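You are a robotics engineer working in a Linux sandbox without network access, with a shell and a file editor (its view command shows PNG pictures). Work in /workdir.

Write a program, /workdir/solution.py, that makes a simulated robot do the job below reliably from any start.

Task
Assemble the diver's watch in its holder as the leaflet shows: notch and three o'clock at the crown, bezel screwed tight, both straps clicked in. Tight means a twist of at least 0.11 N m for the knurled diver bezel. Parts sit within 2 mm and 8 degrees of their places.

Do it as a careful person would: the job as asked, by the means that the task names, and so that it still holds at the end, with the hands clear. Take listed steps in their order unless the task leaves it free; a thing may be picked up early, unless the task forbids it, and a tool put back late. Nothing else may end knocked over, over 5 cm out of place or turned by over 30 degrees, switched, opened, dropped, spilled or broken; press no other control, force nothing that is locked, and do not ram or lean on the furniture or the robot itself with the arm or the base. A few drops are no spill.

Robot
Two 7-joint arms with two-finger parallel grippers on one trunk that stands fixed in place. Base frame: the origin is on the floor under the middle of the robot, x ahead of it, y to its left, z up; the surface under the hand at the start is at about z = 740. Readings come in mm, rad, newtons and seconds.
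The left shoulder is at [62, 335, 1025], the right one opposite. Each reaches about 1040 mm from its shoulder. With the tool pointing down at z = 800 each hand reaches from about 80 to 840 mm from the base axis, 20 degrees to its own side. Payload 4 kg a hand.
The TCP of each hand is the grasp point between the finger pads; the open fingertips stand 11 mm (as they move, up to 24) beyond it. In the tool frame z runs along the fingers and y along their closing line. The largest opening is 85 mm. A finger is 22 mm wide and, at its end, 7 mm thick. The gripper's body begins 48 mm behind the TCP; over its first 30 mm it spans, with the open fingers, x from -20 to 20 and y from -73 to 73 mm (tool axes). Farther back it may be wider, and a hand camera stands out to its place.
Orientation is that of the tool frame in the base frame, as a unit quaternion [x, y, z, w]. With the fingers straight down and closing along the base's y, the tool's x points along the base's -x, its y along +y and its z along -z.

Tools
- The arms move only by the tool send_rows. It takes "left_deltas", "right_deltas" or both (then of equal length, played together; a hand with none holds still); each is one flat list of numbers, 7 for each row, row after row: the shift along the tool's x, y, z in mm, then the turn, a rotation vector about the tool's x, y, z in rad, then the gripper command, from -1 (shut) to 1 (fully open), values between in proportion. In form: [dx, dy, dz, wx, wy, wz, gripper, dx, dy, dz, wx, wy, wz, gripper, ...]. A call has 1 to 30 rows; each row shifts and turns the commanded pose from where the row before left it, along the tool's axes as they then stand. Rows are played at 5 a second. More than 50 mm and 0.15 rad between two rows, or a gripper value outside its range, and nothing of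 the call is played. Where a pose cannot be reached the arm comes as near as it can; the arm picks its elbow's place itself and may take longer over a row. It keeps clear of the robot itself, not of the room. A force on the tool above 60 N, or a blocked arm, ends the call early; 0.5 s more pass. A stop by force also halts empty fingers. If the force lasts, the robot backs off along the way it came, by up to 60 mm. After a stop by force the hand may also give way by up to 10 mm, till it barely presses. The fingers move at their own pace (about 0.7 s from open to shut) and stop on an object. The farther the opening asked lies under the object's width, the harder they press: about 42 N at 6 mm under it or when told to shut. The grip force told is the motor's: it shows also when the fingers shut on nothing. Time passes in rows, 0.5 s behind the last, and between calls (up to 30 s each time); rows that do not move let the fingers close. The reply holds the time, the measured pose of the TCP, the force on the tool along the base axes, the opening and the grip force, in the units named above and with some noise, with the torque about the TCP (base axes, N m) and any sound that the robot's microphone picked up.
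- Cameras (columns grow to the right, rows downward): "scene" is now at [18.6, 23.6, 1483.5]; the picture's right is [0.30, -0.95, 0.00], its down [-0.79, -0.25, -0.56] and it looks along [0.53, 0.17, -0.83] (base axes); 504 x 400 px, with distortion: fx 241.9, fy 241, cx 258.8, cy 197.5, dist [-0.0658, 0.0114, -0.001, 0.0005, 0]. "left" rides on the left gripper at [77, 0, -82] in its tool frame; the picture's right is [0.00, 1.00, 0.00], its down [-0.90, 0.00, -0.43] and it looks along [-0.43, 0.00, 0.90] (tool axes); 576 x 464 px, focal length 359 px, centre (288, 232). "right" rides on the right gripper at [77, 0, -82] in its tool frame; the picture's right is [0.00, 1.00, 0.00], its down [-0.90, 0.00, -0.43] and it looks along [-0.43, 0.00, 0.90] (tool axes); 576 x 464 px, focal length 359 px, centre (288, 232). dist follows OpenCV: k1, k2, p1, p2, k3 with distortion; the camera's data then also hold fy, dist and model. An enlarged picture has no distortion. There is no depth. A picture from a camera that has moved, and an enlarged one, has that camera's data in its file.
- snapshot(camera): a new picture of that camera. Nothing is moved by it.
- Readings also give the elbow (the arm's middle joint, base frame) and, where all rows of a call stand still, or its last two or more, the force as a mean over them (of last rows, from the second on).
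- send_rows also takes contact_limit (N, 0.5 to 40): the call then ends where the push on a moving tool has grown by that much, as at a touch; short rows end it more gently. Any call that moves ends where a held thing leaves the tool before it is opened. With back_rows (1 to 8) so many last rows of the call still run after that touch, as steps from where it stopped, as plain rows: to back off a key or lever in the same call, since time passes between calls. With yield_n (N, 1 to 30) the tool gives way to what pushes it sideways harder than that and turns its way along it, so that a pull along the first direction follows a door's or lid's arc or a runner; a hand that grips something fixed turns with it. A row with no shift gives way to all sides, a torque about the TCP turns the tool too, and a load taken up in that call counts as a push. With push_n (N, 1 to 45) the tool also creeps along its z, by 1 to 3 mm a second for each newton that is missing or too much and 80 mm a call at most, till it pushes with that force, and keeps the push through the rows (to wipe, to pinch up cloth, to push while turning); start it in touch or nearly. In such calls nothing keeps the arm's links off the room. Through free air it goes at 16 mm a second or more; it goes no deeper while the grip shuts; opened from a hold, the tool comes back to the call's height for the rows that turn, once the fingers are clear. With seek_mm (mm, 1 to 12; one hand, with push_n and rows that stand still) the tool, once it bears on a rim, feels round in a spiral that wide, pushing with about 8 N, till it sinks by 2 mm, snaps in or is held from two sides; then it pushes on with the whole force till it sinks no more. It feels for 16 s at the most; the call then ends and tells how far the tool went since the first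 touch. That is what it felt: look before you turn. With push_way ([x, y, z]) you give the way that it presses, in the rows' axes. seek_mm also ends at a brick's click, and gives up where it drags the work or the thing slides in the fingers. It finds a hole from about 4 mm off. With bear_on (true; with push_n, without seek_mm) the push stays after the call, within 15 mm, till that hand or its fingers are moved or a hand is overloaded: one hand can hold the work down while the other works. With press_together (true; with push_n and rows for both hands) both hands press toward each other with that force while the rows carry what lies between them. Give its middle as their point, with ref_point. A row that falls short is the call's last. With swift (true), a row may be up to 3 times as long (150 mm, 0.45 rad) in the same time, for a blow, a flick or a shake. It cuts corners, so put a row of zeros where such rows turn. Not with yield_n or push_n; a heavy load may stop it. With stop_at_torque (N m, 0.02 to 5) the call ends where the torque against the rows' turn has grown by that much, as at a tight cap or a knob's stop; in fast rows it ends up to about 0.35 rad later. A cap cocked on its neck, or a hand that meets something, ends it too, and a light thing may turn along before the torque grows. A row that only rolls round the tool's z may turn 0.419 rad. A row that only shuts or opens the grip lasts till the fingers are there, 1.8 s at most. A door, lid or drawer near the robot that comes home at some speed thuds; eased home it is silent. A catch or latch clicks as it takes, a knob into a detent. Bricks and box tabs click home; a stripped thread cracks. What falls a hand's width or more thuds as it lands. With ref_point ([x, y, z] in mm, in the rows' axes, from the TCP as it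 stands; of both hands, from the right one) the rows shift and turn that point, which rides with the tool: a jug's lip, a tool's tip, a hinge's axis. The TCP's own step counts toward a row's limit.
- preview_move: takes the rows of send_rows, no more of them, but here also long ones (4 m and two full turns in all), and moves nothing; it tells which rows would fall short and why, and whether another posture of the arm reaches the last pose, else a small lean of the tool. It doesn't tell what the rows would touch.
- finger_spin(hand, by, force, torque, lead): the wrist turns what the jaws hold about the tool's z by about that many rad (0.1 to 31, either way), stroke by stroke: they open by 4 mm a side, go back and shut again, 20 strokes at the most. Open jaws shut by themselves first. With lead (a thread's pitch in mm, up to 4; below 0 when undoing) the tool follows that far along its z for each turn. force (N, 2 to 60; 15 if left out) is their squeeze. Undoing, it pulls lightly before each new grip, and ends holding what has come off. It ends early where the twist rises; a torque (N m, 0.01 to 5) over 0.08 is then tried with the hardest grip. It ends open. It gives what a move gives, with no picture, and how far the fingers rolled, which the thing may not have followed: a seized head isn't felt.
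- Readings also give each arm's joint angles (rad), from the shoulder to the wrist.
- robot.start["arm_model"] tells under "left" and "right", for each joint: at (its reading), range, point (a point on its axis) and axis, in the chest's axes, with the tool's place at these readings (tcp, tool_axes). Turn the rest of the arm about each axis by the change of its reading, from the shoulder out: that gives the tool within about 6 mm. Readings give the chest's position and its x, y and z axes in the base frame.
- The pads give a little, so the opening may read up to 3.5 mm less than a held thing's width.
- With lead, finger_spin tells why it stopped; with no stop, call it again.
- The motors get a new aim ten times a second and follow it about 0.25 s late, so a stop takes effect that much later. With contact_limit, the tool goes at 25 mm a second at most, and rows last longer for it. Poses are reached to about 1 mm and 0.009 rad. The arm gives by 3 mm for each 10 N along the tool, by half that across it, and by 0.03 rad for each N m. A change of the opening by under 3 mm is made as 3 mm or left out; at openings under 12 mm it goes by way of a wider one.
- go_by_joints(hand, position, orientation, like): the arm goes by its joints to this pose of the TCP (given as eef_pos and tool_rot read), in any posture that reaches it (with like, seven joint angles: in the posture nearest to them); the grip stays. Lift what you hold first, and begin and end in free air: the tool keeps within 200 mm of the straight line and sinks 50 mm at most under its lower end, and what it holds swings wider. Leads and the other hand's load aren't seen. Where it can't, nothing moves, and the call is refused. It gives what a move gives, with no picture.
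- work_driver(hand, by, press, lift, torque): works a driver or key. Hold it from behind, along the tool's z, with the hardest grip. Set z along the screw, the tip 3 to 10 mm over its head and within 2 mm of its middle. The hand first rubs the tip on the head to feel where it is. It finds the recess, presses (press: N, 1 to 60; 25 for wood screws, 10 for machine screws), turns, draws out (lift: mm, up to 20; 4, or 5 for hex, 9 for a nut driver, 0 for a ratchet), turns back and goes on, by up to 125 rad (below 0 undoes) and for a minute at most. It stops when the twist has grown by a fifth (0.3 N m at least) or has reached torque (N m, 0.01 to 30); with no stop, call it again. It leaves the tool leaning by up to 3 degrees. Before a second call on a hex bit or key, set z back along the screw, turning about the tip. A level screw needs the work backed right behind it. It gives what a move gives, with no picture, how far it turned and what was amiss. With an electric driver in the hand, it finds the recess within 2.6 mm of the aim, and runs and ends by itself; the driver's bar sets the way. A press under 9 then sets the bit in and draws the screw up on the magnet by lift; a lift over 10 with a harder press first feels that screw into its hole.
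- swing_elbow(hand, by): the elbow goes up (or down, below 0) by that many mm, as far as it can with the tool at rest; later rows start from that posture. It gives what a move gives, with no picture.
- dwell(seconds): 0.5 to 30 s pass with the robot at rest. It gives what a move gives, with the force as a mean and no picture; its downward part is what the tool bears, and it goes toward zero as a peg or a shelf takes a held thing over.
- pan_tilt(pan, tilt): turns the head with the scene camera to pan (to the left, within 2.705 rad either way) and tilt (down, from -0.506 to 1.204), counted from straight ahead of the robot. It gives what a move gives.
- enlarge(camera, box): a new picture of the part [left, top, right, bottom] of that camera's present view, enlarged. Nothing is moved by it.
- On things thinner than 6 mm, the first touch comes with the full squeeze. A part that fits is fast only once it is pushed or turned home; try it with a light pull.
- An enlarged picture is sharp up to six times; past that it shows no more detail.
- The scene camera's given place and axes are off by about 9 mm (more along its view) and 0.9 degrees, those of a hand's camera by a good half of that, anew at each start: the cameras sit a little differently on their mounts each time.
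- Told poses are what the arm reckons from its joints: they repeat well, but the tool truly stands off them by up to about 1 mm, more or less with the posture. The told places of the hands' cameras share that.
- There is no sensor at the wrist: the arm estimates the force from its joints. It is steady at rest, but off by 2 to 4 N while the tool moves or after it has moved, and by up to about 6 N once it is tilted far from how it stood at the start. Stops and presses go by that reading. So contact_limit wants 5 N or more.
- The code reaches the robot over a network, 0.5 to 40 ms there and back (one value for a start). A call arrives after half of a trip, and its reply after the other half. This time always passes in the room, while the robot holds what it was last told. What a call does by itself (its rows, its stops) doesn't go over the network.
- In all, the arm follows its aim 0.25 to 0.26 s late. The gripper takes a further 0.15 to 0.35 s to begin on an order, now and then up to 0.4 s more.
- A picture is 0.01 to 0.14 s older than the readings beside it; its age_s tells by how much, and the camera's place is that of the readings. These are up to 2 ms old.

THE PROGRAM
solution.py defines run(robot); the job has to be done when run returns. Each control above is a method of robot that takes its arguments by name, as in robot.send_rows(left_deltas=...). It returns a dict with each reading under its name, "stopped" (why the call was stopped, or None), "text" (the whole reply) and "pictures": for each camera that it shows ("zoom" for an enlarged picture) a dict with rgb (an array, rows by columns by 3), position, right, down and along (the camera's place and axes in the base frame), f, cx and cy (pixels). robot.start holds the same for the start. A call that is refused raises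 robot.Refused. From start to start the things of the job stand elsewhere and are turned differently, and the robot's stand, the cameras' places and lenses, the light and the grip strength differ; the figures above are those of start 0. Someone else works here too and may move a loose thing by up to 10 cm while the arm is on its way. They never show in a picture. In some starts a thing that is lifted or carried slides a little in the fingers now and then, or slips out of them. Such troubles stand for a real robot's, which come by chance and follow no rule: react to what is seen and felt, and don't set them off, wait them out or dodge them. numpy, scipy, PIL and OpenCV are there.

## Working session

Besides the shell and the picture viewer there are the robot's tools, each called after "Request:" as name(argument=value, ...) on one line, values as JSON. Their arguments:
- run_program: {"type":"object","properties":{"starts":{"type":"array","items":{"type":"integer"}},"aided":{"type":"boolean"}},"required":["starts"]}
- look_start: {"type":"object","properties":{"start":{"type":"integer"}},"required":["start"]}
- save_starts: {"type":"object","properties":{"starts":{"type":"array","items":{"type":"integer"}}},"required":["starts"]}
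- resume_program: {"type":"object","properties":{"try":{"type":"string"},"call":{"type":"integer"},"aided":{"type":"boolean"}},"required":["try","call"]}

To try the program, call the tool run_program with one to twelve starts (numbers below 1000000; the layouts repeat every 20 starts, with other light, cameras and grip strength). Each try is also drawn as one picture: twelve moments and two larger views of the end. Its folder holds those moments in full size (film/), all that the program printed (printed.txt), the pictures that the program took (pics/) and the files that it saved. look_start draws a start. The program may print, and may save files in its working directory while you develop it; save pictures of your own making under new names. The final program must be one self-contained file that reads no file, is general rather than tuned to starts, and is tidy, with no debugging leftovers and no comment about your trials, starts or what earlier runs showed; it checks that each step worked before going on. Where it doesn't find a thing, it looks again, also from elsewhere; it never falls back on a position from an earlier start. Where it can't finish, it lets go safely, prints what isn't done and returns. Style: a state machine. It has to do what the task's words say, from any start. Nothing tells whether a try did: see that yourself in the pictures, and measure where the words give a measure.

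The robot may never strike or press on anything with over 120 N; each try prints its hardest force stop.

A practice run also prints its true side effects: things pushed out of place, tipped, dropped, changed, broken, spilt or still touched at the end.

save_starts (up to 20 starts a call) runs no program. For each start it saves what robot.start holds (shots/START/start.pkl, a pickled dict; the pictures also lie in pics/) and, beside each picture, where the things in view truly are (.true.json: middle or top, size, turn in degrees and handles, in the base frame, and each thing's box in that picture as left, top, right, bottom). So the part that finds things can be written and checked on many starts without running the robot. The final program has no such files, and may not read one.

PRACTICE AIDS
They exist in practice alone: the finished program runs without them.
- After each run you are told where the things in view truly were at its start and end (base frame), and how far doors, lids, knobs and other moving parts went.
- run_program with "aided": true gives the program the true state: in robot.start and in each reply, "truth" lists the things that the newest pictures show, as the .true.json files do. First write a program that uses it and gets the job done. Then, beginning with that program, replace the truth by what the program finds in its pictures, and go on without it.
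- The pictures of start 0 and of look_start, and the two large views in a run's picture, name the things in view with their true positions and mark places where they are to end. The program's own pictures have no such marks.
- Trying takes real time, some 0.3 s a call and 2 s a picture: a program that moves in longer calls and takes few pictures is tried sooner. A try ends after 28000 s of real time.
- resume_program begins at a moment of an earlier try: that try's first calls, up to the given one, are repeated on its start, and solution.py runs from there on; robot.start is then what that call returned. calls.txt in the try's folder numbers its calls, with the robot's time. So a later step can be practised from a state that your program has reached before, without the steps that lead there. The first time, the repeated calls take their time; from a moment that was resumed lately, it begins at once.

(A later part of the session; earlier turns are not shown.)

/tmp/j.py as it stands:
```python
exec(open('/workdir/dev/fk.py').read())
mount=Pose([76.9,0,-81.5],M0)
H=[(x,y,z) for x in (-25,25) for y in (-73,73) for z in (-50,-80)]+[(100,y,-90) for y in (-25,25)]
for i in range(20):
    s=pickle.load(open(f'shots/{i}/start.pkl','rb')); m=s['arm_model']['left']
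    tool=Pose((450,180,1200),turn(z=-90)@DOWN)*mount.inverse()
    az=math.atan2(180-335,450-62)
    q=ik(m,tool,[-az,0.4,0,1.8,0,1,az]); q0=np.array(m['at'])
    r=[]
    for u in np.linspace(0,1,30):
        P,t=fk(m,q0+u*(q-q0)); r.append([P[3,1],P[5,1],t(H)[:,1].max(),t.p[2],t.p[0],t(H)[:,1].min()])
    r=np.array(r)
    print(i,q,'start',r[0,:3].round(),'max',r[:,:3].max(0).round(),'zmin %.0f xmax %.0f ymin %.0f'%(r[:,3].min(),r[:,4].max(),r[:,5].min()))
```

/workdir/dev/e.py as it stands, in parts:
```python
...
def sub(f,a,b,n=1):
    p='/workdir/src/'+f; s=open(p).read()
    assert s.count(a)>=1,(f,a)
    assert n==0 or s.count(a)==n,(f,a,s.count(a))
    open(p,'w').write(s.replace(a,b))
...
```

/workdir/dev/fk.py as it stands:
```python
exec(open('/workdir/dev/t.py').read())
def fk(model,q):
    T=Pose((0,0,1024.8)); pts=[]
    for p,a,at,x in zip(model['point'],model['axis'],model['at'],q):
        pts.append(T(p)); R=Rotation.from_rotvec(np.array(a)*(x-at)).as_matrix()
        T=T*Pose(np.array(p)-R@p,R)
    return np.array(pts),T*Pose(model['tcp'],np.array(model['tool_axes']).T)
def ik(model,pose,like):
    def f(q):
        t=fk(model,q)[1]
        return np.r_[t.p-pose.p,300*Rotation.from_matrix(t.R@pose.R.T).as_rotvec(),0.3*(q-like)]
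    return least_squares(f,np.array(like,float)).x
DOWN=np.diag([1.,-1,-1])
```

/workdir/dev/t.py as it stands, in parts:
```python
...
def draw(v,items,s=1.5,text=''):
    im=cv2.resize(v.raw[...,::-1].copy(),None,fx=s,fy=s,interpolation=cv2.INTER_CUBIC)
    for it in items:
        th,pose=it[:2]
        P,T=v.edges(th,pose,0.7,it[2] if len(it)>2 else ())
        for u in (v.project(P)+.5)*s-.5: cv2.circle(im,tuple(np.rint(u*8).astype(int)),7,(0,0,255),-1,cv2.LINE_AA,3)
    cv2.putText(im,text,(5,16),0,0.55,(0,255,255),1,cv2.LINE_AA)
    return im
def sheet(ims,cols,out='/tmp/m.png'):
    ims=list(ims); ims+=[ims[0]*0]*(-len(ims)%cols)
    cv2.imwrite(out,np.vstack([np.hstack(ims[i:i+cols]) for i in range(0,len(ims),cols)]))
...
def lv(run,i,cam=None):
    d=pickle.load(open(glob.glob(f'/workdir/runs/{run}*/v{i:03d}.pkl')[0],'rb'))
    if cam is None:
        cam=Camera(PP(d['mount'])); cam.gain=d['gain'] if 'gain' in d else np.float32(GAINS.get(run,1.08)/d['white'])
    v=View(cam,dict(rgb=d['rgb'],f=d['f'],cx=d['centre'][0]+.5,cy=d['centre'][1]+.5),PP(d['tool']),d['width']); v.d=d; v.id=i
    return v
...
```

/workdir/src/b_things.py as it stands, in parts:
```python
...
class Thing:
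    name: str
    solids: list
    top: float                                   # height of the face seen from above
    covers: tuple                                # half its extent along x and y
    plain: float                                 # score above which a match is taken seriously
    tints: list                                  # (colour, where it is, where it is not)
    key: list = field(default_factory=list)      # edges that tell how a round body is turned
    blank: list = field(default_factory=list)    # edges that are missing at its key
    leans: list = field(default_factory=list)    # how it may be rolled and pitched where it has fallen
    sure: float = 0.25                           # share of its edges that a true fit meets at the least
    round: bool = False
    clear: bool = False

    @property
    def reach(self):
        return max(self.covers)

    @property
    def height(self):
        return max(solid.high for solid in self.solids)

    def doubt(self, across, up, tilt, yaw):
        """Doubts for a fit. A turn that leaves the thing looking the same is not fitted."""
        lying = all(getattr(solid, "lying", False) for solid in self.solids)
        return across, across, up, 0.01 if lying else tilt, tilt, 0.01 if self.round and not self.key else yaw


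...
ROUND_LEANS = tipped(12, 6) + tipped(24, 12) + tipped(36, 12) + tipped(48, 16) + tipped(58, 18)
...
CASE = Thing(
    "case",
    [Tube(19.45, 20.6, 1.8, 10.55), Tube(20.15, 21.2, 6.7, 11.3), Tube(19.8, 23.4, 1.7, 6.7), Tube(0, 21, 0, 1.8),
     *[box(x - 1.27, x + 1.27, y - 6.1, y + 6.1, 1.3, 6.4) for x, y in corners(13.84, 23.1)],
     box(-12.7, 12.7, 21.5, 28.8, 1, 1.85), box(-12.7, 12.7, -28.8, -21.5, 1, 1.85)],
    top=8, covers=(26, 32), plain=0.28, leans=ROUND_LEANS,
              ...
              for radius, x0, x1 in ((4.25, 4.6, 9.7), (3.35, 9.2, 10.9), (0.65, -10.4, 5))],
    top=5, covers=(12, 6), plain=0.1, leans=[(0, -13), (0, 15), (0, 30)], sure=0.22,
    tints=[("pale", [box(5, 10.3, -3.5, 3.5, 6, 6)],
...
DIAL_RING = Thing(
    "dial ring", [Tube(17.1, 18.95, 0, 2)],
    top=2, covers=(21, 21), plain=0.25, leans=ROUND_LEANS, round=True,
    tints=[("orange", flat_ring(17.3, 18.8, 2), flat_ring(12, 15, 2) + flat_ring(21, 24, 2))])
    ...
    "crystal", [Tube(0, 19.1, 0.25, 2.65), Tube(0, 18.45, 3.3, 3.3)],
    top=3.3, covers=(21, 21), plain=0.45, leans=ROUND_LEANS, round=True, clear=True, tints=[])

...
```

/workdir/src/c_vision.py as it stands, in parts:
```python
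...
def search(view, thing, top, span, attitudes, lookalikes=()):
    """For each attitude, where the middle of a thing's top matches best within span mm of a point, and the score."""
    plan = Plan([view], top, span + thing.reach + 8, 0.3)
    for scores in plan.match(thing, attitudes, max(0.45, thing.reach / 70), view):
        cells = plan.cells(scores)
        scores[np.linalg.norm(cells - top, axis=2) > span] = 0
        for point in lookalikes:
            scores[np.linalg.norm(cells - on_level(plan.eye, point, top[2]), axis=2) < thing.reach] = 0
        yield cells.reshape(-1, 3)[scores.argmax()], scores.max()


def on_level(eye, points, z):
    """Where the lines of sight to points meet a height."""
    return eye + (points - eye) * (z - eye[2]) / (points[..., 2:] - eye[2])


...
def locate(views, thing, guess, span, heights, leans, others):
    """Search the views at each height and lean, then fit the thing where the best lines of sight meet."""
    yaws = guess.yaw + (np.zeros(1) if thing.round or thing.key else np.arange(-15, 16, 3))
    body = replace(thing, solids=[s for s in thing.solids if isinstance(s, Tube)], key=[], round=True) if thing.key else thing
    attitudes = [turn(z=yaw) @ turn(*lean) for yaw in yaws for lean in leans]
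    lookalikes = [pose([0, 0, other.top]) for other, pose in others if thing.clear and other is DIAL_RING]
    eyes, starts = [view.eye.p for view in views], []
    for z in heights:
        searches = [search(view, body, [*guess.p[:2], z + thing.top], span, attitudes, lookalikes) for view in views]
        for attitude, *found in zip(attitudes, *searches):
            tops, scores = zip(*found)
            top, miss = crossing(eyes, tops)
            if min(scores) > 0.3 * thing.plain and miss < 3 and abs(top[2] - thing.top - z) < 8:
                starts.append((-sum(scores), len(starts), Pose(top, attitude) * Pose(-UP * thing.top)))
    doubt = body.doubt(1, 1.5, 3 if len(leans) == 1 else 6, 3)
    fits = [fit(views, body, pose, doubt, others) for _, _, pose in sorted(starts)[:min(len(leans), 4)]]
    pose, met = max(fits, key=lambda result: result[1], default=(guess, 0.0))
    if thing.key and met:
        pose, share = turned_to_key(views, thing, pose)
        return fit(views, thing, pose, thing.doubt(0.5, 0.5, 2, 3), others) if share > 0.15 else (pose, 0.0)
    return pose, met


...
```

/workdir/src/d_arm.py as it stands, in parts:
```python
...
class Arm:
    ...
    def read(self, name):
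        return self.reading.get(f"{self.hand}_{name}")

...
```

Request:
run_program(starts=[205,210,211,212,213,214,215,216,217,218,219])

```text
start 205: the program ran to its end; ended at 1108 s after 786 calls; force stops 0; side effects: none; picture: runs/067_start205/film.png
truly, at the start (base frame, mm): steel diver case middle [626.0, 300.0, 765.0], turned -85.0 degrees; notched casing ring middle [582.0, 370.0, 761.0], turned -85.0 degrees; blue dial movement middle [534.0, 291.0, 763.0], turned -85.0 degrees; stemmed diver crown middle [594.0, 49.0, 763.0], turned -90.0 degrees; orange dial ring middle [472.0, 360.0, 760.0], turned -85.0 degrees; thick diver crystal middle [444.0, 283.0, 761.0], turned -85.0 degrees; knurled diver bezel middle [595.0, -28.0, 763.0], turned -90.0 degrees; short diver strap middle [457.0, 44.0, 762.0], turned -90.0 degrees; long diver strap middle [455.0, -28.0, 761.0], turned -90.0 degrees; clock battery middle [407.0, -177.0, 761.0], turned -90.0 degrees; strap parts board middle [499.0, 8.0, 752.0], turned -90.0 degrees; rubber shaft washer middle [407.0, -255.0, 760.0], turned -90.0 degrees; washer board middle [407.0, -265.0, 750.0], turned -90.0 degrees; blue dial pan middle [570.0, -280.0, 760.0], turned -90.0 degrees; brass shaft washer middle [407.0, -310.0, 760.0], turned -90.0 degrees; dial rest middle [570.0, -280.0, 746.0], turned -90.0 degrees
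truly, at the end (base frame, mm): steel diver case middle [520.0, 206.0, 770.0], turned -90.0 degrees; notched casing ring middle [520.0, 206.0, 768.0], turned -91.0 degrees; blue dial movement middle [520.0, 206.0, 769.0], turned -91.0 degrees; stemmed diver crown middle [520.0, 186.0, 768.0], turned -90.0 degrees; orange dial ring middle [520.0, 206.0, 773.0], turned -91.0 degrees; thick diver crystal middle [520.0, 206.0, 775.0], turned -91.0 degrees; knurled diver bezel middle [520.0, 206.0, 775.0], turned -126.0 degrees; short diver strap middle [589.0, 207.0, 769.0], turned -89.0 degrees; long diver strap middle [439.0, 207.0, 768.0], turned -91.0 degrees; case parts board middle [535.0, 327.0, 750.0], turned -85.0 degrees; knurled shaft nut middle [407.0, -365.0, 762.0], turned -90.0 degrees; brass shaft washer middle [407.0, -310.0, 760.0], turned -90.0 degrees; strap parts board middle [499.0, 8.0, 752.0], turned -90.0 degrees; rubber shaft washer middle [407.0, -255.0, 760.0], turned -90.0 degrees; washer board middle [407.0, -265.0, 750.0], turned -90.0 degrees; wooden clock case middle [579.0, -465.0, 751.0], turned -90.0 degrees
SLIDE_IN, crown: stopped in row 3 (left hand): the held thing left the tool; the commanded pose is now the measured one
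CHECK, crown: it is not at its seat
DRAG, crown: there is no room for the fingers
DRAG, crown: there is no room for the fingers
The watch is assembled.

start 210: the program ran to its end; ended at 786 s after 581 calls; force stops 0; side effects: none; picture: runs/067_start210/film.png
truly, at the start (base frame, mm): steel diver case middle [679.0, 284.0, 765.0], turned -94.0 degrees; notched casing ring middle [647.0, 360.0, 761.0], turned -94.0 degrees; blue dial movement middle [586.0, 291.0, 763.0], turned -94.0 degrees; stemmed diver crown middle [692.0, 59.0, 763.0], turned -81.0 degrees; orange dial ring middle [537.0, 369.0, 760.0], turned -94.0 degrees; thick diver crystal middle [497.0, 298.0, 761.0], turned -94.0 degrees; knurled diver bezel middle [703.0, -18.0, 763.0], turned -81.0 degrees; short diver strap middle [557.0, 32.0, 762.0], turned -81.0 degrees; long diver strap middle [565.0, -39.0, 761.0], turned -81.0 degrees; case parts board middle [594.0, 326.0, 750.0], turned -94.0 degrees; clock battery middle [457.0, -227.0, 761.0], turned -90.0 degrees; strap parts board middle [604.0, 3.0, 752.0], turned -81.0 degrees; rubber shaft washer middle [457.0, -305.0, 760.0], turned -90.0 degrees; washer board middle [457.0, -315.0, 750.0], turned -90.0 degrees; blue dial pan middle [620.0, -330.0, 760.0], turned -90.0 degrees; dial rest middle [620.0, -330.0, 746.0], turned -90.0 degrees
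truly, at the end (base frame, mm): steel diver case middle [570.0, 156.0, 770.0], turned -90.0 degrees; notched casing ring middle [569.0, 156.0, 768.0], turned -91.0 degrees; blue dial movement middle [570.0, 156.0, 769.0], turned -91.0 degrees; stemmed diver crown middle [570.0, 137.0, 768.0], turned -91.0 degrees; orange dial ring middle [570.0, 156.0, 773.0], turned -90.0 degrees; thick diver crystal middle [570.0, 156.0, 775.0], turned -86.0 degrees; knurled diver bezel middle [570.0, 156.0, 775.0], turned -179.0 degrees; short diver strap middle [639.0, 157.0, 769.0], turned -89.0 degrees; long diver strap middle [488.0, 155.0, 768.0], turned -89.0 degrees; strap parts board middle [604.0, 3.0, 752.0], turned -81.0 degrees; case parts board middle [594.0, 326.0, 750.0], turned -94.0 degrees; knurled shaft nut middle [457.0, -415.0, 762.0], turned -90.0 degrees; brass shaft washer middle [457.0, -360.0, 760.0], turned -90.0 degrees; blue dial pan middle [620.0, -330.0, 760.0], turned -90.0 degrees; rubber shaft washer middle [457.0, -305.0, 760.0], turned -90.0 degrees; dial rest middle [620.0, -330.0, 746.0], turned -90.0 degrees
The watch is assembled.

start 211: the program ran to its end; ended at 763 s after 578 calls; force stops 0; side effects: none; picture: runs/067_start211/film.png
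truly, at the start (base frame, mm): steel diver case middle [534.0, 263.0, 765.0], turned -88.0 degrees; notched casing ring middle [493.0, 336.0, 761.0], turned -88.0 degrees; blue dial movement middle [441.0, 260.0, 763.0], turned -88.0 degrees; stemmed diver crown middle [555.0, 79.0, 763.0], turned -87.0 degrees; orange dial ring middle [383.0, 332.0, 760.0], turned -88.0 degrees; thick diver crystal middle [351.0, 257.0, 761.0], turned -88.0 degrees; knurled diver bezel middle [559.0, 1.0, 763.0], turned -87.0 degrees; short diver strap middle [418.0, 66.0, 762.0], turned -87.0 degrees; long diver strap middle [419.0, -6.0, 761.0], turned -87.0 degrees; case parts board middle [445.0, 296.0, 750.0], turned -88.0 degrees; strap parts board middle [462.0, 32.0, 752.0], turned -87.0 degrees; clock battery middle [357.0, -227.0, 761.0], turned -90.0 degrees; rubber shaft washer middle [357.0, -305.0, 760.0], turned -90.0 degrees; washer board middle [357.0, -315.0, 750.0], turned -90.0 degrees; brass shaft washer middle [357.0, -360.0, 760.0], turned -90.0 degrees
truly, at the end (base frame, mm): steel diver case middle [470.0, 156.0, 770.0], turned -90.0 degrees; notched casing ring middle [470.0, 156.0, 768.0], turned -88.0 degrees; blue dial movement middle [470.0, 156.0, 769.0], turned -91.0 degrees; stemmed diver crown middle [470.0, 136.0, 768.0], turned -88.0 degrees; orange dial ring middle [470.0, 156.0, 773.0], turned -90.0 degrees; thick diver crystal middle [471.0, 156.0, 775.0], turned -91.0 degrees; knurled diver bezel middle [470.0, 156.0, 775.0], turned -121.0 degrees; short diver strap middle [539.0, 156.0, 769.0], turned -90.0 degrees; long diver strap middle [389.0, 157.0, 768.0], turned -91.0 degrees; strap parts board middle [462.0, 32.0, 752.0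], turned -87.0 degrees; case parts board middle [445.0, 296.0, 750.0], turned -88.0 degrees; knurled shaft nut middle [357.0, -415.0, 762.0], turned -90.0 degrees; brass shaft washer middle [357.0, -360.0, 760.0], turned -90.0 degrees; rubber shaft washer middle [357.0, -305.0, 760.0], turned -90.0 degrees; washer board middle [357.0, -315.0, 750.0], turned -90.0 degrees; clock battery middle [357.0, -227.0, 761.0], turned -90.0 degrees
The watch is assembled.

start 212: the program ran to its end; ended at 987 s after 791 calls; force stops 0; side effects: none; picture: runs/067_start212/film.png
truly, at the start (base frame, mm): steel diver case middle [548.0, 285.0, 765.0], turned -85.0 degrees; notched casing ring middle [504.0, 355.0, 761.0], turned -85.0 degrees; blue dial movement middle [456.0, 277.0, 763.0], turned -85.0 degrees; stemmed diver crown middle [548.0, -8.0, 763.0], turned -114.0 degrees; orange dial ring middle [394.0, 345.0, 760.0], turned -85.0 degrees; thick diver crystal middle [366.0, 268.0, 761.0], turned -85.0 degrees; knurled diver bezel middle [517.0, -79.0, 763.0], turned -114.0 degrees; short diver strap middle [420.0, 42.0, 762.0], turned -114.0 degrees; long diver strap middle [388.0, -23.0, 761.0], turned -114.0 degrees; case parts board middle [457.0, 313.0, 750.0], turned -85.0 degrees; strap parts board middle [444.0, -8.0, 752.0], turned -114.0 degrees; leaflet middle [745.0, 197.0, 873.0], turned -92.0 degrees; clock battery middle [307.0, -227.0, 761.0], turned -90.0 degrees; rubber shaft washer middle [307.0, -305.0, 760.0], turned -90.0 degrees; washer board middle [307.0, -315.0, 750.0], turned -90.0 degrees; blue dial pan middle [470.0, -330.0, 760.0], turned -90.0 degrees
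truly, at the end (base frame, mm): steel diver case middle [420.0, 156.0, 770.0], turned -90.0 degrees; notched casing ring middle [420.0, 156.0, 768.0], turned -91.0 degrees; blue dial movement middle [420.0, 156.0, 769.0], turned -91.0 degrees; stemmed diver crown middle [420.0, 136.0, 768.0], turned -90.0 degrees; orange dial ring middle [420.0, 156.0, 773.0], turned -91.0 degrees; thick diver crystal middle [420.0, 156.0, 775.0], turned -93.0 degrees; knurled diver bezel middle [420.0, 156.0, 775.0], turned -122.0 degrees; short diver strap middle [489.0, 156.0, 769.0], turned -89.0 degrees; long diver strap middle [338.0, 156.0, 768.0], turned -90.0 degrees; case parts board middle [457.0, 313.0, 750.0], turned -85.0 degrees; strap parts board middle [444.0, -8.0, 752.0], turned -114.0 degrees; knurled shaft nut middle [307.0, -415.0, 762.0], turned -90.0 degrees; brass shaft washer middle [307.0, -360.0, 760.0], turned -90.0 degrees; rubber shaft washer middle [307.0, -305.0, 760.0], turned -90.0 degrees; blue dial pan middle [470.0, -330.0, 760.0], turned -90.0 degrees; washer board middle [307.0, -315.0, 750.0], turned -90.0 degrees
The watch is assembled.

start 213: the program ran to its end; ended at 1051 s after 764 calls; force stops 0; side effects: none; picture: runs/067_start213/film.png
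truly, at the start (base frame, mm): steel diver case middle [615.0, 305.0, 765.0], turned -105.0 degrees; notched casing ring middle [598.0, 387.0, 761.0], turned -105.0 degrees; blue dial movement middle [525.0, 330.0, 763.0], turned -105.0 degrees; stemmed diver crown middle [609.0, 28.0, 763.0], turned -110.0 degrees; orange dial ring middle [492.0, 416.0, 760.0], turned -105.0 degrees; thick diver crystal middle [439.0, 354.0, 761.0], turned -105.0 degrees; knurled diver bezel middle [582.0, -45.0, 763.0], turned -110.0 degrees; short diver strap middle [477.0, 69.0, 762.0], turned -110.0 degrees; long diver strap middle [451.0, 2.0, 761.0], turned -110.0 degrees; case parts board middle [540.0, 363.0, 750.0], turned -105.0 degrees; strap parts board middle [505.0, 21.0, 752.0], turned -110.0 degrees; clock battery middle [407.0, -177.0, 761.0], turned -90.0 degrees; rubber shaft washer middle [407.0, -255.0, 760.0], turned -90.0 degrees; washer board middle [407.0, -265.0, 750.0], turned -90.0 degrees
truly, at the end (base frame, mm): steel diver case middle [520.0, 206.0, 770.0], turned -90.0 degrees; notched casing ring middle [520.0, 206.0, 768.0], turned -91.0 degrees; blue dial movement middle [520.0, 206.0, 769.0], turned -92.0 degrees; stemmed diver crown middle [520.0, 186.0, 768.0], turned -89.0 degrees; orange dial ring middle [520.0, 206.0, 773.0], turned -93.0 degrees; thick diver crystal middle [520.0, 206.0, 775.0], turned -96.0 degrees; knurled diver bezel middle [520.0, 206.0, 775.0], turned -116.0 degrees; short diver strap middle [589.0, 207.0, 769.0], turned -89.0 degrees; long diver strap middle [439.0, 206.0, 768.0], turned -90.0 degrees; case parts board middle [540.0, 363.0, 750.0], turned -105.0 degrees; strap parts board middle [505.0, 21.0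, 752.0], turned -110.0 degrees; knurled shaft nut middle [407.0, -365.0, 762.0], turned -90.0 degrees; brass shaft washer middle [407.0, -310.0, 760.0], turned -90.0 degrees; rubber shaft washer middle [407.0, -255.0, 760.0], turned -90.0 degrees; leaflet middle [826.0, 262.0, 873.0], turned -92.0 degrees; washer board middle [407.0, -265.0, 750.0], turned -90.0 degrees
LAY_ON, bezel: stopped in row 6 (left hand): the held thing left the tool; the commanded pose is now the measured one
CHECK, bezel: it is not at its seat
The watch is assembled.

start 214: the program ran to its end; ended at 798 s after 611 calls; force stops 0; side effects: none; picture: runs/067_start214/film.png
truly, at the start (base frame, mm): steel diver case middle [514.0, 252.0, 765.0], turned -87.0 degrees; notched casing ring middle [471.0, 324.0, 761.0], turned -87.0 degrees; blue dial movement middle [421.0, 247.0, 763.0], turned -87.0 degrees; stemmed diver crown middle [590.0, -23.0, 763.0], turned -116.0 degrees; orange dial ring middle [362.0, 317.0, 760.0], turned -87.0 degrees; thick diver crystal middle [331.0, 242.0, 761.0], turned -87.0 degrees; knurled diver bezel middle [555.0, -93.0, 763.0], turned -116.0 degrees; short diver strap middle [464.0, 33.0, 762.0], turned -116.0 degrees; long diver strap middle [430.0, -31.0, 761.0], turned -116.0 degrees; case parts board middle [424.0, 283.0, 750.0], turned -87.0 degrees; strap parts board middle [486.0, -18.0, 752.0], turned -116.0 degrees; leaflet middle [780.0, 164.0, 873.0], turned -91.0 degrees; clock battery middle [357.0, -227.0, 761.0], turned -90.0 degrees; rubber shaft washer middle [357.0, -305.0, 760.0], turned -90.0 degrees; washer board middle [357.0, -315.0, 750.0], turned -90.0 degrees; brass shaft washer middle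 [357.0, -360.0, 760.0], turned -90.0 degrees
truly, at the end (base frame, mm): steel diver case middle [470.0, 156.0, 770.0], turned -90.0 degrees; notched casing ring middle [470.0, 156.0, 768.0], turned -90.0 degrees; blue dial movement middle [470.0, 156.0, 769.0], turned -92.0 degrees; stemmed diver crown middle [470.0, 136.0, 768.0], turned -90.0 degrees; orange dial ring middle [470.0, 156.0, 773.0], turned -91.0 degrees; thick diver crystal middle [470.0, 156.0, 775.0], turned -94.0 degrees; knurled diver bezel middle [470.0, 156.0, 775.0], turned -123.0 degrees; short diver strap middle [539.0, 156.0, 769.0], turned -89.0 degrees; long diver strap middle [389.0, 156.0, 768.0], turned -90.0 degrees; case parts board middle [424.0, 283.0, 750.0], turned -87.0 degrees; strap parts board middle [486.0, -18.0, 752.0], turned -116.0 degrees; knurled shaft nut middle [357.0, -415.0, 762.0], turned -90.0 degrees; brass shaft washer middle [357.0, -360.0, 760.0], turned -90.0 degrees; rubber shaft washer middle [357.0, -305.0, 760.0], turned -90.0 degrees; washer board middle [357.0, -315.0, 750.0], turned -90.0 degrees; clock battery middle [357.0, -227.0, 761.0], turned -90.0 degrees
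The watch is assembled.

start 215: the program ran to its end; ended at 805 s after 596 calls; force stops 0; side effects: none; picture: runs/067_start215/film.png
truly, at the start (base frame, mm): steel diver case middle [620.0, 250.0, 765.0], turned -99.0 degrees; notched casing ring middle [593.0, 329.0, 761.0], turned -99.0 degrees; blue dial movement middle [528.0, 264.0, 763.0], turned -99.0 degrees; stemmed diver crown middle [648.0, 38.0, 763.0], turned -82.0 degrees; orange dial ring middle [485.0, 345.0, 760.0], turned -99.0 degrees; thick diver crystal middle [439.0, 277.0, 761.0], turned -99.0 degrees; knurled diver bezel middle [659.0, -39.0, 763.0], turned -82.0 degrees; short diver strap middle [512.0, 12.0, 762.0], turned -82.0 degrees; long diver strap middle [520.0, -59.0, 761.0], turned -82.0 degrees; clock battery middle [457.0, -227.0, 761.0], turned -90.0 degrees; strap parts board middle [560.0, -17.0, 752.0], turned -82.0 degrees; case parts board middle [538.0, 299.0, 750.0], turned -99.0 degrees; rubber shaft washer middle [457.0, -305.0, 760.0], turned -90.0 degrees; washer board middle [457.0, -315.0, 750.0], turned -90.0 degrees; brass shaft washer middle [457.0, -360.0, 760.0], turned -90.0 degrees; blue dial pan middle [620.0, -330.0, 760.0], turned -90.0 degrees
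truly, at the end (base frame, mm): steel diver case middle [570.0, 156.0, 770.0], turned -90.0 degrees; notched casing ring middle [570.0, 156.0, 768.0], turned -90.0 degrees; blue dial movement middle [570.0, 156.0, 769.0], turned -90.0 degrees; stemmed diver crown middle [570.0, 136.0, 768.0], turned -90.0 degrees; orange dial ring middle [570.0, 156.0, 773.0], turned -90.0 degrees; thick diver crystal middle [570.0, 156.0, 775.0], turned -93.0 degrees; knurled diver bezel middle [570.0, 156.0, 775.0], turned -172.0 degrees; short diver strap middle [639.0, 157.0, 769.0], turned -89.0 degrees; long diver strap middle [489.0, 156.0, 768.0], turned -90.0 degrees; case parts board middle [538.0, 299.0, 750.0], turned -99.0 degrees; strap parts board middle [560.0, -17.0, 752.0], turned -82.0 degrees; knurled shaft nut middle [457.0, -415.0, 762.0], turned -90.0 degrees; brass shaft washer middle [457.0, -360.0, 760.0], turned -90.0 degrees; rubber shaft washer middle [457.0, -305.0, 760.0], turned -90.0 degrees; washer board middle [457.0, -315.0, 750.0], turned -90.0 degrees; leaflet middle [865.0, 121.0, 873.0], turned -83.0 degrees
The watch is assembled.

start 216: the program ran to its end; ended at 908 s after 706 calls; force stops 0; side effects: none; picture: runs/067_start216/film.png
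truly, at the start (base frame, mm): steel diver case middle [575.0, 335.0, 765.0], turned -97.0 degrees; notched casing ring middle [547.0, 413.0, 761.0], turned -97.0 degrees; blue dial movement middle [483.0, 347.0, 763.0], turned -97.0 degrees; stemmed diver crown middle [624.0, 172.0, 763.0], turned -75.0 degrees; orange dial ring middle [438.0, 427.0, 760.0], turned -97.0 degrees; thick diver crystal middle [394.0, 358.0, 761.0], turned -97.0 degrees; knurled diver bezel middle [644.0, 97.0, 763.0], turned -75.0 degrees; short diver strap middle [492.0, 131.0, 762.0], turned -75.0 degrees; long diver strap middle [509.0, 61.0, 761.0], turned -75.0 degrees; clock battery middle [407.0, -127.0, 761.0], turned -90.0 degrees; strap parts board middle [543.0, 107.0, 752.0], turned -75.0 degrees; rubber shaft washer middle [407.0, -205.0, 760.0], turned -90.0 degrees; washer board middle [407.0, -215.0, 750.0], turned -90.0 degrees; brass shaft washer middle [407.0, -260.0, 760.0], turned -90.0 degrees; case parts board middle [492.0, 382.0, 750.0], turned -97.0 degrees; blue dial pan middle [570.0, -230.0, 760.0], turned -90.0 degrees
truly, at the end (base frame, mm): steel diver case middle [520.0, 256.0, 770.0], turned -90.0 degrees; notched casing ring middle [520.0, 256.0, 768.0], turned -89.0 degrees; blue dial movement middle [520.0, 256.0, 769.0], turned -89.0 degrees; stemmed diver crown middle [520.0, 237.0, 768.0], turned -90.0 degrees; orange dial ring middle [520.0, 257.0, 773.0], turned -91.0 degrees; thick diver crystal middle [520.0, 257.0, 775.0], turned -92.0 degrees; knurled diver bezel middle [520.0, 256.0, 775.0], turned -110.0 degrees; short diver strap middle [589.0, 257.0, 769.0], turned -89.0 degrees; long diver strap middle [438.0, 256.0, 768.0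], turned -90.0 degrees; case parts board middle [493.0, 382.0, 750.0], turned -97.0 degrees; strap parts board middle [543.0, 107.0, 752.0], turned -75.0 degrees; knurled shaft nut middle [407.0, -315.0, 762.0], turned -90.0 degrees; brass shaft washer middle [407.0, -260.0, 760.0], turned -90.0 degrees; rubber shaft washer middle [407.0, -205.0, 760.0], turned -90.0 degrees; washer board middle [407.0, -215.0, 750.0], turned -90.0 degrees; wooden clock case middle [579.0, -415.0, 751.0], turned -90.0 degrees
The watch is assembled.

start 217: the program ran to its end; ended at 839 s after 653 calls; force stops 0; side effects: none; picture: runs/067_start217/film.png
truly, at the start (base frame, mm): steel diver case middle [598.0, 296.0, 765.0], turned -77.0 degrees; notched casing ring middle [544.0, 359.0, 761.0], turned -77.0 degrees; blue dial movement middle [508.0, 274.0, 763.0], turned -77.0 degrees; stemmed diver crown middle [566.0, 72.0, 763.0], turned -79.0 degrees; orange dial ring middle [437.0, 334.0, 760.0], turned -77.0 degrees; thick diver crystal middle [420.0, 254.0, 761.0], turned -77.0 degrees; knurled diver bezel middle [582.0, -4.0, 763.0], turned -79.0 degrees; short diver strap middle [433.0, 40.0, 762.0], turned -79.0 degrees; long diver strap middle [444.0, -31.0, 761.0], turned -79.0 degrees; case parts board middle [504.0, 311.0, 750.0], turned -77.0 degrees; strap parts board middle [481.0, 13.0, 752.0], turned -79.0 degrees; clock battery middle [407.0, -227.0, 761.0], turned -90.0 degrees; rubber shaft washer middle [407.0, -305.0, 760.0], turned -90.0 degrees; washer board middle [407.0, -315.0, 750.0], turned -90.0 degrees; brass shaft washer middle [407.0, -360.0, 760.0], turned -90.0 degrees; blue dial pan middle [570.0, -330.0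, 760.0], turned -90.0 degrees
truly, at the end (base frame, mm): steel diver case middle [520.0, 156.0, 770.0], turned -90.0 degrees; notched casing ring middle [520.0, 156.0, 768.0], turned -91.0 degrees; blue dial movement middle [520.0, 156.0, 769.0], turned -89.0 degrees; stemmed diver crown middle [520.0, 137.0, 768.0], turned -90.0 degrees; orange dial ring middle [520.0, 156.0, 773.0], turned -91.0 degrees; thick diver crystal middle [520.0, 156.0, 775.0], turned -91.0 degrees; knurled diver bezel middle [520.0, 156.0, 775.0], turned -118.0 degrees; short diver strap middle [589.0, 157.0, 769.0], turned -89.0 degrees; long diver strap middle [439.0, 156.0, 768.0], turned -90.0 degrees; strap parts board middle [481.0, 13.0, 752.0], turned -79.0 degrees; case parts board middle [504.0, 311.0, 750.0], turned -77.0 degrees; knurled shaft nut middle [407.0, -415.0, 762.0], turned -90.0 degrees; brass shaft washer middle [407.0, -360.0, 760.0], turned -90.0 degrees; rubber shaft washer middle [407.0, -305.0, 760.0], turned -90.0 degrees; washer board middle [407.0, -315.0, 750.0], turned -90.0 degrees; clock battery middle [407.0, -227.0, 761.0], turned -90.0 degrees
The watch is assembled.

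start 218: the program ran to its end; ended at 766 s after 564 calls; force stops 0; side effects: none; picture: runs/067_start218/film.png
truly, at the start (base frame, mm): steel diver case middle [628.0, 296.0, 765.0], turned -103.0 degrees; notched casing ring middle [608.0, 377.0, 761.0], turned -103.0 degrees; blue dial movement middle [538.0, 317.0, 763.0], turned -103.0 degrees; stemmed diver crown middle [572.0, 64.0, 763.0], turned -107.0 degrees; orange dial ring middle [501.0, 402.0, 760.0], turned -103.0 degrees; thick diver crystal middle [450.0, 338.0, 761.0], turned -103.0 degrees; knurled diver bezel middle [549.0, -10.0, 763.0], turned -107.0 degrees; short diver strap middle [439.0, 98.0, 762.0], turned -107.0 degrees; long diver strap middle [415.0, 30.0, 761.0], turned -107.0 degrees; strap parts board middle [469.0, 52.0, 752.0], turned -107.0 degrees; clock battery middle [407.0, -177.0, 761.0], turned -90.0 degrees; rubber shaft washer middle [407.0, -255.0, 760.0], turned -90.0 degrees; washer board middle [407.0, -265.0, 750.0], turned -90.0 degrees; case parts board middle [551.0, 351.0, 750.0], turned -103.0 degrees; brass shaft washer middle [407.0, -310.0, 760.0], turned -90.0 degrees; blue dial pan middle [570.0, -280.0, 760.0], turned -90.0 degrees
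truly, at the end (base frame, mm): steel diver case middle [520.0, 206.0, 770.0], turned -90.0 degrees; notched casing ring middle [520.0, 206.0, 768.0], turned -91.0 degrees; blue dial movement middle [520.0, 206.0, 769.0], turned -91.0 degrees; stemmed diver crown middle [520.0, 186.0, 768.0], turned -90.0 degrees; orange dial ring middle [520.0, 206.0, 773.0], turned -91.0 degrees; thick diver crystal middle [520.0, 206.0, 775.0], turned -90.0 degrees; knurled diver bezel middle [520.0, 206.0, 775.0], turned -123.0 degrees; short diver strap middle [589.0, 206.0, 769.0], turned -90.0 degrees; long diver strap middle [439.0, 206.0, 768.0], turned -90.0 degrees; strap parts board middle [469.0, 52.0, 752.0], turned -107.0 degrees; case parts board middle [551.0, 351.0, 750.0], turned -103.0 degrees; knurled shaft nut middle [407.0, -365.0, 762.0], turned -90.0 degrees; brass shaft washer middle [407.0, -310.0, 760.0], turned -90.0 degrees; rubber shaft washer middle [407.0, -255.0, 760.0], turned -90.0 degrees; washer board middle [407.0, -265.0, 750.0], turned -90.0 degrees; clock battery middle [407.0, -177.0, 761.0], turned -90.0 degrees
SLIDE_IN, crown: the stem does not go into its hole
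The watch is assembled.

start 219: the program ran to its end; ended at 754 s after 560 calls; force stops 0; side effects: none; picture: runs/067_start219/film.png
truly, at the start (base frame, mm): steel diver case middle [534.0, 286.0, 765.0], turned -96.0 degrees; notched casing ring middle [504.0, 364.0, 761.0], turned -96.0 degrees; blue dial movement middle [442.0, 296.0, 763.0], turned -96.0 degrees; stemmed diver crown middle [497.0, 107.0, 763.0], turned -69.0 degrees; orange dial ring middle [395.0, 375.0, 760.0], turned -96.0 degrees; thick diver crystal middle [352.0, 305.0, 761.0], turned -96.0 degrees; knurled diver bezel middle [525.0, 35.0, 763.0], turned -69.0 degrees; short diver strap middle [371.0, 52.0, 762.0], turned -69.0 degrees; long diver strap middle [395.0, -16.0, 761.0], turned -69.0 degrees; strap parts board middle [424.0, 34.0, 752.0], turned -69.0 degrees; clock battery middle [357.0, -177.0, 761.0], turned -90.0 degrees; case parts board middle [451.0, 331.0, 750.0], turned -96.0 degrees; rubber shaft washer middle [357.0, -255.0, 760.0], turned -90.0 degrees; washer board middle [357.0, -265.0, 750.0], turned -90.0 degrees; leaflet middle [739.0, 113.0, 873.0], turned -83.0 degrees; brass shaft washer middle [357.0, -310.0, 760.0], turned -90.0 degrees
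truly, at the end (base frame, mm): steel diver case middle [470.0, 206.0, 770.0], turned -90.0 degrees; notched casing ring middle [470.0, 206.0, 768.0], turned -91.0 degrees; blue dial movement middle [470.0, 206.0, 769.0], turned -90.0 degrees; stemmed diver crown middle [470.0, 186.0, 768.0], turned -90.0 degrees; orange dial ring middle [470.0, 206.0, 773.0], turned -91.0 degrees; thick diver crystal middle [470.0, 206.0, 775.0], turned -91.0 degrees; knurled diver bezel middle [470.0, 206.0, 775.0], turned -122.0 degrees; short diver strap middle [539.0, 206.0, 769.0], turned -90.0 degrees; long diver strap middle [389.0, 206.0, 768.0], turned -90.0 degrees; case parts board middle [451.0, 331.0, 750.0], turned -96.0 degrees; strap parts board middle [424.0, 34.0, 752.0], turned -69.0 degrees; knurled shaft nut middle [357.0, -365.0, 762.0], turned -90.0 degrees; brass shaft washer middle [357.0, -310.0, 760.0], turned -90.0 degrees; rubber shaft washer middle [357.0, -255.0, 760.0], turned -90.0 degrees; leaflet middle [739.0, 113.0, 873.0], turned -83.0 degrees; washer board middle [357.0, -265.0, 750.0], turned -90.0 degrees
The watch is assembled.
```

```bash
cd /workdir; sed -n '/^SLIDE_IN crown/,/^NEXT crown/p' runs/067_start205/log.txt | grep -v "^      \. \|land" | cut -c1-170 | head -70; grep -h "leant" runs/06[67]*/log.txt | head -3; for r in runs/06[67]*; do grep "elbow" $r/log.txt | tail -1 | awk '{printf "%s ", $3}'; done
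```

```text
SLIDE_IN crown  call 146 t 199 cpu 37 w 8.4/32.0 
    fit crown [32] [36.32 -0.34 20.55] yaw 0.6 tilt 0.5 met 0.59 moved [0.06 0.03 0.  ] [ 0.01  0.44 -0.11]
    fit crown [32] [36.66 -0.32 20.9 ] yaw 0.6 tilt 0.8 met 0.61 moved [ 0.4   0.03 -0.43] [ 0.01  0.75 -0.08]
      ! 154 send_rows ['stopped in row 3 (left hand): the held thing left the tool; the commanded pose is now the measured one']
  TROUBLE Trouble('stopped in row 3 (left hand): the held thing left the tool; the commanded pose is now the measured one')
RECOVER crown  call 154 t 208 cpu 37 w 6.7/1.1 
CHECK crown  call 160 t 221 cpu 37 w 85.1/0.1 
    fit case [33, 34] [-0.35  0.06  0.  ] yaw 0.5 tilt 0.0 met 0.52 moved [ 0.12 -0.08  0.  ] [ 0.   0.  -0.1]
    fit case [33, 34] [-0.14  0.05  0.3 ] yaw 0.3 tilt 0.2 met 0.53 moved [ 0.21 -0.01  0.29] [ 0.09 -0.21 -0.14]
    fit crown [33, 34] [18.8   0.14  0.2 ] yaw -0.1 tilt 0.0 met 0.06 moved [-0.25 -0.06 -0.  ] [ 0.   -0.05 -0.54]
    fit crown [33, 34] [18.8   0.03 -1.45] yaw -0.2 tilt 1.1 met 0.08 moved [-1.24 -0.18 -1.65] [ 0.   -1.08 -0.69]
    fit crown [33, 34] [25.41 -0.24  0.08] yaw 0.4 tilt 1.5 met 0.10 moved [ 1.36 -0.5  -0.12] [ 0.    1.54 -0.1 ]
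    fit crown [33, 34] [26.4  -0.25  0.27] yaw -0.5 tilt 0.5 met 0.13 moved [-1.65 -0.52  0.07] [ 0.    0.48 -0.92]
  TROUBLE Trouble('it is not at its seat')
RECOVER crown  call 166 t 227 cpu 38 w 85.1/0.1 
FIND crown  call 170 t 237 cpu 38 w 85.1/0.0 
    fit crown [35, 36] [  3.9  -22.16   0.26] yaw -0.1 tilt 0.1 met 0.24 moved [ 0.68 -0.84  0.39] [ 0.    0.11 -0.68]
    fit crown [35, 36] [ 0.03 21.48  4.76] yaw 8.8 tilt 28.6 met 0.25 moved [-0.22 -0.54  0.94] [ 0.   -1.39  2.01]
    fit crown [35, 36] [-0.22 21.53  4.43] yaw 11.0 tilt 28.5 met 0.25 moved [-0.28 -0.32  0.52] [ 0.   -1.48  1.29]
    fit crown [35, 36] [-0.24 21.32  4.24] yaw 5.0 tilt 27.7 met 0.24 moved [-0.17 -0.8   0.37] [ 0.   -2.27  1.24]
    fit crown [35, 36] [-0.39 21.5   4.27] yaw 12.3 tilt 29.3 met 0.25 moved [-0.36 -0.19  0.29] [ 0.   -0.72 -0.19]
PICK crown  call 176 t 243 cpu 46 w 85.1/0.0 
    grip of none, part [541.14 205.41 768.18] yaw -77.6 tilt 29.3
SHOVE crown  call 176 t 243 cpu 46 w 85.1/0.0 
DRAG crown  call 176 t 243 cpu 46 w 85.1/0.0 
  TROUBLE Trouble('there is no room for the fingers')
RECOVER crown  call 176 t 243 cpu 46 w 85.1/0.0 
FIND crown  call 180 t 260 cpu 46 w 85.1/0.1 
    fit crown [37, 38] [11.99  7.39  2.25] yaw 26.9 tilt 0.9 met 0.14 moved [-0.22 -0.28 -0.55] [ 0.   -0.87 -0.41]
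    fit crown [37, 38] [ 0.44 21.74  4.98] yaw 14.3 tilt 27.1 met 0.21 moved [ 0.12 -0.02  0.62] [ 0.   -2.86  1.71]
    fit crown [37, 38] [ 0.13 21.3   3.78] yaw 10.5 tilt 31.0 met 0.19 moved [ 0.33 -0.36  0.28] [0.   0.97 1.01]
    fit crown [37, 38] [10.28  6.02  3.18] yaw 27.3 tilt 18.3 met 0.27 moved [0.18 0.01 0.03] [-0.    3.34 -0.04]
    fit crown [37, 38] [11.28  6.79  5.27] yaw 28.3 tilt 17.0 met 0.26 moved [ 0.34 -0.02  0.83] [0.   2.04 0.95]
PICK crown  call 186 t 266 cpu 54 w 85.1/0.0 
    grip of none, part [525.68 194.71 767.09] yaw -62.6 tilt 18.3
SHOVE crown  call 186 t 266 cpu 54 w 85.1/0.0 
DRAG crown  call 186 t 266 cpu 54 w 85.1/0.0 
  TROUBLE Trouble('there is no room for the fingers')
RECOVER crown  call 186 t 266 cpu 54 w 85.1/0.0 
FIND crown  call 190 t 282 cpu 54 w 85.1/0.0 
    fit crown [39, 40] [-13.48  19.93  -2.67] yaw 35.9 tilt 0.2 met 0.13 moved [-0.31 -0.01 -0.73] [ 0.   -0.18 -0.37]
    fit crown [39, 40] [-14.94  19.15  -1.59] yaw 39.4 tilt 3.9 met 0.14 moved [-0.95  0.41  0.55] [-0.   -3.86  0.13]
    fit crown [39, 40] [-11.84  20.35   0.07] yaw 36.7 tilt 1.3 met 0.14 moved [ 0.22  0.33 -0.4 ] [-0.   -1.31  0.44]
    fit crown [39, 40] [-14.4   19.74  -0.86] yaw 42.5 tilt 2.3 met 0.17 moved [-0.05  0.78  0.35] [-0.   -2.29  0.2 ]
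    fit crown [39, 40] [-13.75  18.58  -0.1 ] yaw 42.5 tilt 17.3 met 0.09 moved [ 0.31  0.41 -0.47] [-0.    2.25  0.16]
    stray [516.4  157.6  763.91]
    survey crown [(516.0, 158.0, -45), (401.0, 209.0, -165), (609.0, 209.0, -15)]
    fit crown [47, 48] [18.64 -7.87  5.54] yaw 56.8 tilt 16.0 met 0.12 moved [ 0.07 -0.25 -0.5 ] [ 0.    1.01 -0.11]
    fit crown [47, 48] [18.21 -8.63  4.88] yaw 54.5 tilt 14.4 met 0.11 moved [ 0.25 -0.35 -0.19] [ 0.   -0.61  0.59]
    fit crown [47, 48] [19.97 -7.92  9.84] yaw 54.2 tilt 0.3 met 0.17 moved [ 0.1  -0.97  0.72] [0.   0.26 0.26]
    fit crown [47, 48] [ 42.55  -7.98 -19.95] yaw 47.8 tilt 32.0 met 0.14 moved [-0.83 -0.11 -1.39] [ 0.    2.03 -0.12]
    fit crown [49, 50] [10.97 18.19  5.59] yaw -14.7 tilt 31.8 met 0.14 moved [ 1.09 -0.07 -0.61] [ 0.    1.84 -0.31]
    fit crown [49, 50] [12.29 18.35  4.56] yaw -14.3 tilt 20.5 met 0.16 moved [ 0.83  0.44 -0.75] [-0.    5.52  0.07]
    fit crown [49, 50] [ 9.93 18.72  6.37] yaw -10.6 tilt 29.4 met 0.15 moved [-0.06  0.12 -0.29] [-0.   -0.59  0.62]
    fit crown [49, 50] [13.1  18.72  4.85] yaw -9.9 tilt 17.0 met 0.15 moved [ 1.26  0.87 -1.02] [-0.    1.95  1.43]
    fit crown [51, 52] [  -4.53 -117.7    -5.79] yaw -75.3 tilt 0.5 met 0.08 moved [-0.05  0.16 -0.12] [-0.    0.52 -0.17]
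    fit crown [51, 52] [  -4.52 -117.66   -5.69] yaw -75.3 tilt 1.0 met 0.08 moved [-0.08  0.19 -0.02] [-0.    0.95 -0.25]
    fit crown [51, 52] [  -3.79 -117.64    0.57] yaw -78.0 tilt 1.8 met 0.09 moved [-0.29 -0.78  1.2 ] [ 0.   -1.84  0.05]
    fit crown [51, 52] [  -3.73 -117.49    0.74] yaw -78.2 tilt 0.8 met 0.09 moved [ 0.08 -0.96  0.93] [ 0.   -0.75 -0.16]
    fit crown [51, 52] [  -5.25 -117.59   -6.44] yaw -71.6 tilt 1.6 met 0.08 moved [-0.26 -0.14  0.14] [0.   1.65 0.44]
    fit crown [53, 54] [-4.82 87.55 -8.69] yaw 75.2 tilt 0.3 met 0.07 moved [ 0.19  0.49 -0.1 ] [-0.    0.34  0.29]
    fit crown [53, 54] [-4.81 87.48 -8.56] yaw 75.3 tilt 1.0 met 0.07 moved [0.12 0.47 0.03] [-0.    0.96  0.41]
    fit crown [53, 54] [-4.47 88.66 -6.93] yaw 75.8 tilt 0.3 met 0.07 moved [0.37 0.28 0.38] [-0.   -0.27  0.91]
    fit crown [53, 54] [-4.61 87.14 -7.87] yaw 77.0 tilt 3.1 met 0.08 moved [-0.27  0.34 -0.11] [-0.    3.07 -0.91]
    fit crown [53, 54] [-4.22 87.3  -8.71] yaw 72.6 tilt 2.3 met 0.08 moved [ 0.11 -0.15 -0.12] [0.   2.32 0.64]
STIR crown  call 233 t 356 cpu 95 w 85.1/0.1 
FIND crown  call 238 t 372 cpu 95 w 0.0/35.1 
    stray [523.6  160.   763.91]
    survey crown [(531.0, 159.0, -173), (401.0, 209.0, -165), (514.0, 160.0, -135)]
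    fit crown [61, 62] [ 47.36  14.05 -24.02] yaw -86.0 tilt 0.7 met 0.36 moved [-0.01 -0.32 -1.05] [ 0.   -0.7  -0.39]
390.0, 381.0, 377.9, 408.1, 409.7, 388.0, 381.1, 438.0, 365.0, 415.8, 388.0, 400.0, 383.0, 421.0, 419.1, 371.9, 378.1, 433.9, 380.0, 410.0, 395.1, 
```

```bash
cd /workdir; cat > /tmp/s.py <<'E'
exec(open('/workdir/dev/j.py').read())
sheet([cv2.resize(draw(lv('067_start205',i),[],1,str(i)),(480,387)) for i in (47,48,34)],3)
E
python3 /tmp/s.py
```

```text
(no output)
```

View /tmp/m.png

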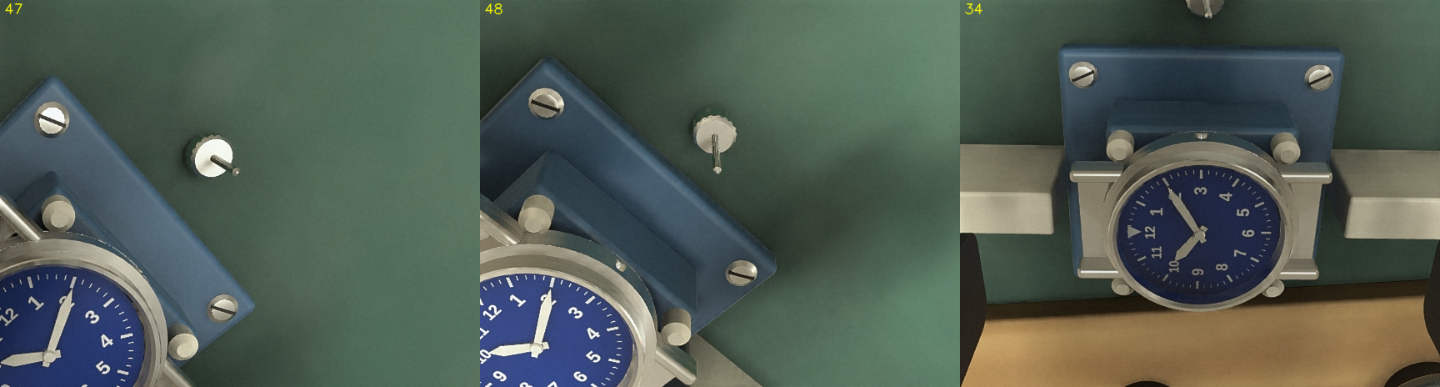

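```bash
cd /workdir; python3 - <<'E'
exec(open('dev/e.py').read())
sub('b_things.py','''    round: bool = False
''','''    like: object = None                          # a part of the watch that can be mistaken for it
    round: bool = False
''')
sub('b_things.py','leans=[(0, -13), (0, 15), (0, 30)], sure=0.22,','leans=[(0, -13), (0, 15), (0, 30)], sure=0.22, like=CASE,')
sub('b_things.py','leans=ROUND_LEANS, round=True, clear=True','leans=ROUND_LEANS, like=DIAL_RING, round=True, clear=True')
sub('c_vision.py','''        for point in lookalikes:
            scores[np.linalg.norm(cells - on_level(plan.eye, point, top[2]), axis=2) < thing.reach] = 0''','''        for point in lookalikes:
            scores[np.linalg.norm(cells - on_level(plan.eye, point, top[2]), axis=2) < min(thing.like.covers)] = 0''')
sub('c_vision.py','if thing.clear and other is DIAL_RING]','if other is thing.like]')
E
dev/build.sh "_stress(drops=2, only=(7,8))"; cat dev/story.sh
```

```text
2112 solution.py
#!/bin/bash
# story.sh RUN PARTWORD [n]: states, and the last true pose of the part before each
awk -v W="$2" '/DROP|FLIP/{p=1} $0 ~ "T .*" W {t=$0; sub(/.*T [a-z ]*/,"",t)} /T strap parts board|T case parts board/{b=$0; sub(/.*board /,"",b)} /grip of/{g=$0; sub(/ *grip of /,"",g); sub(/grounded.*/,"",g)} p&&/^(PICK|SHOVE|DRAG|SET_ASIDE|STIR|CLICK|TURN_OVER|CENTRE)/{print $1, "c" $(NF-6), "true", t; next} p&&/DROP|TROUBLE/{print substr($0,1,90)} p&&/grip of/{print "      ", g}' runs/$1/log.txt | head -${3:-30} | cut -c1-150
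```

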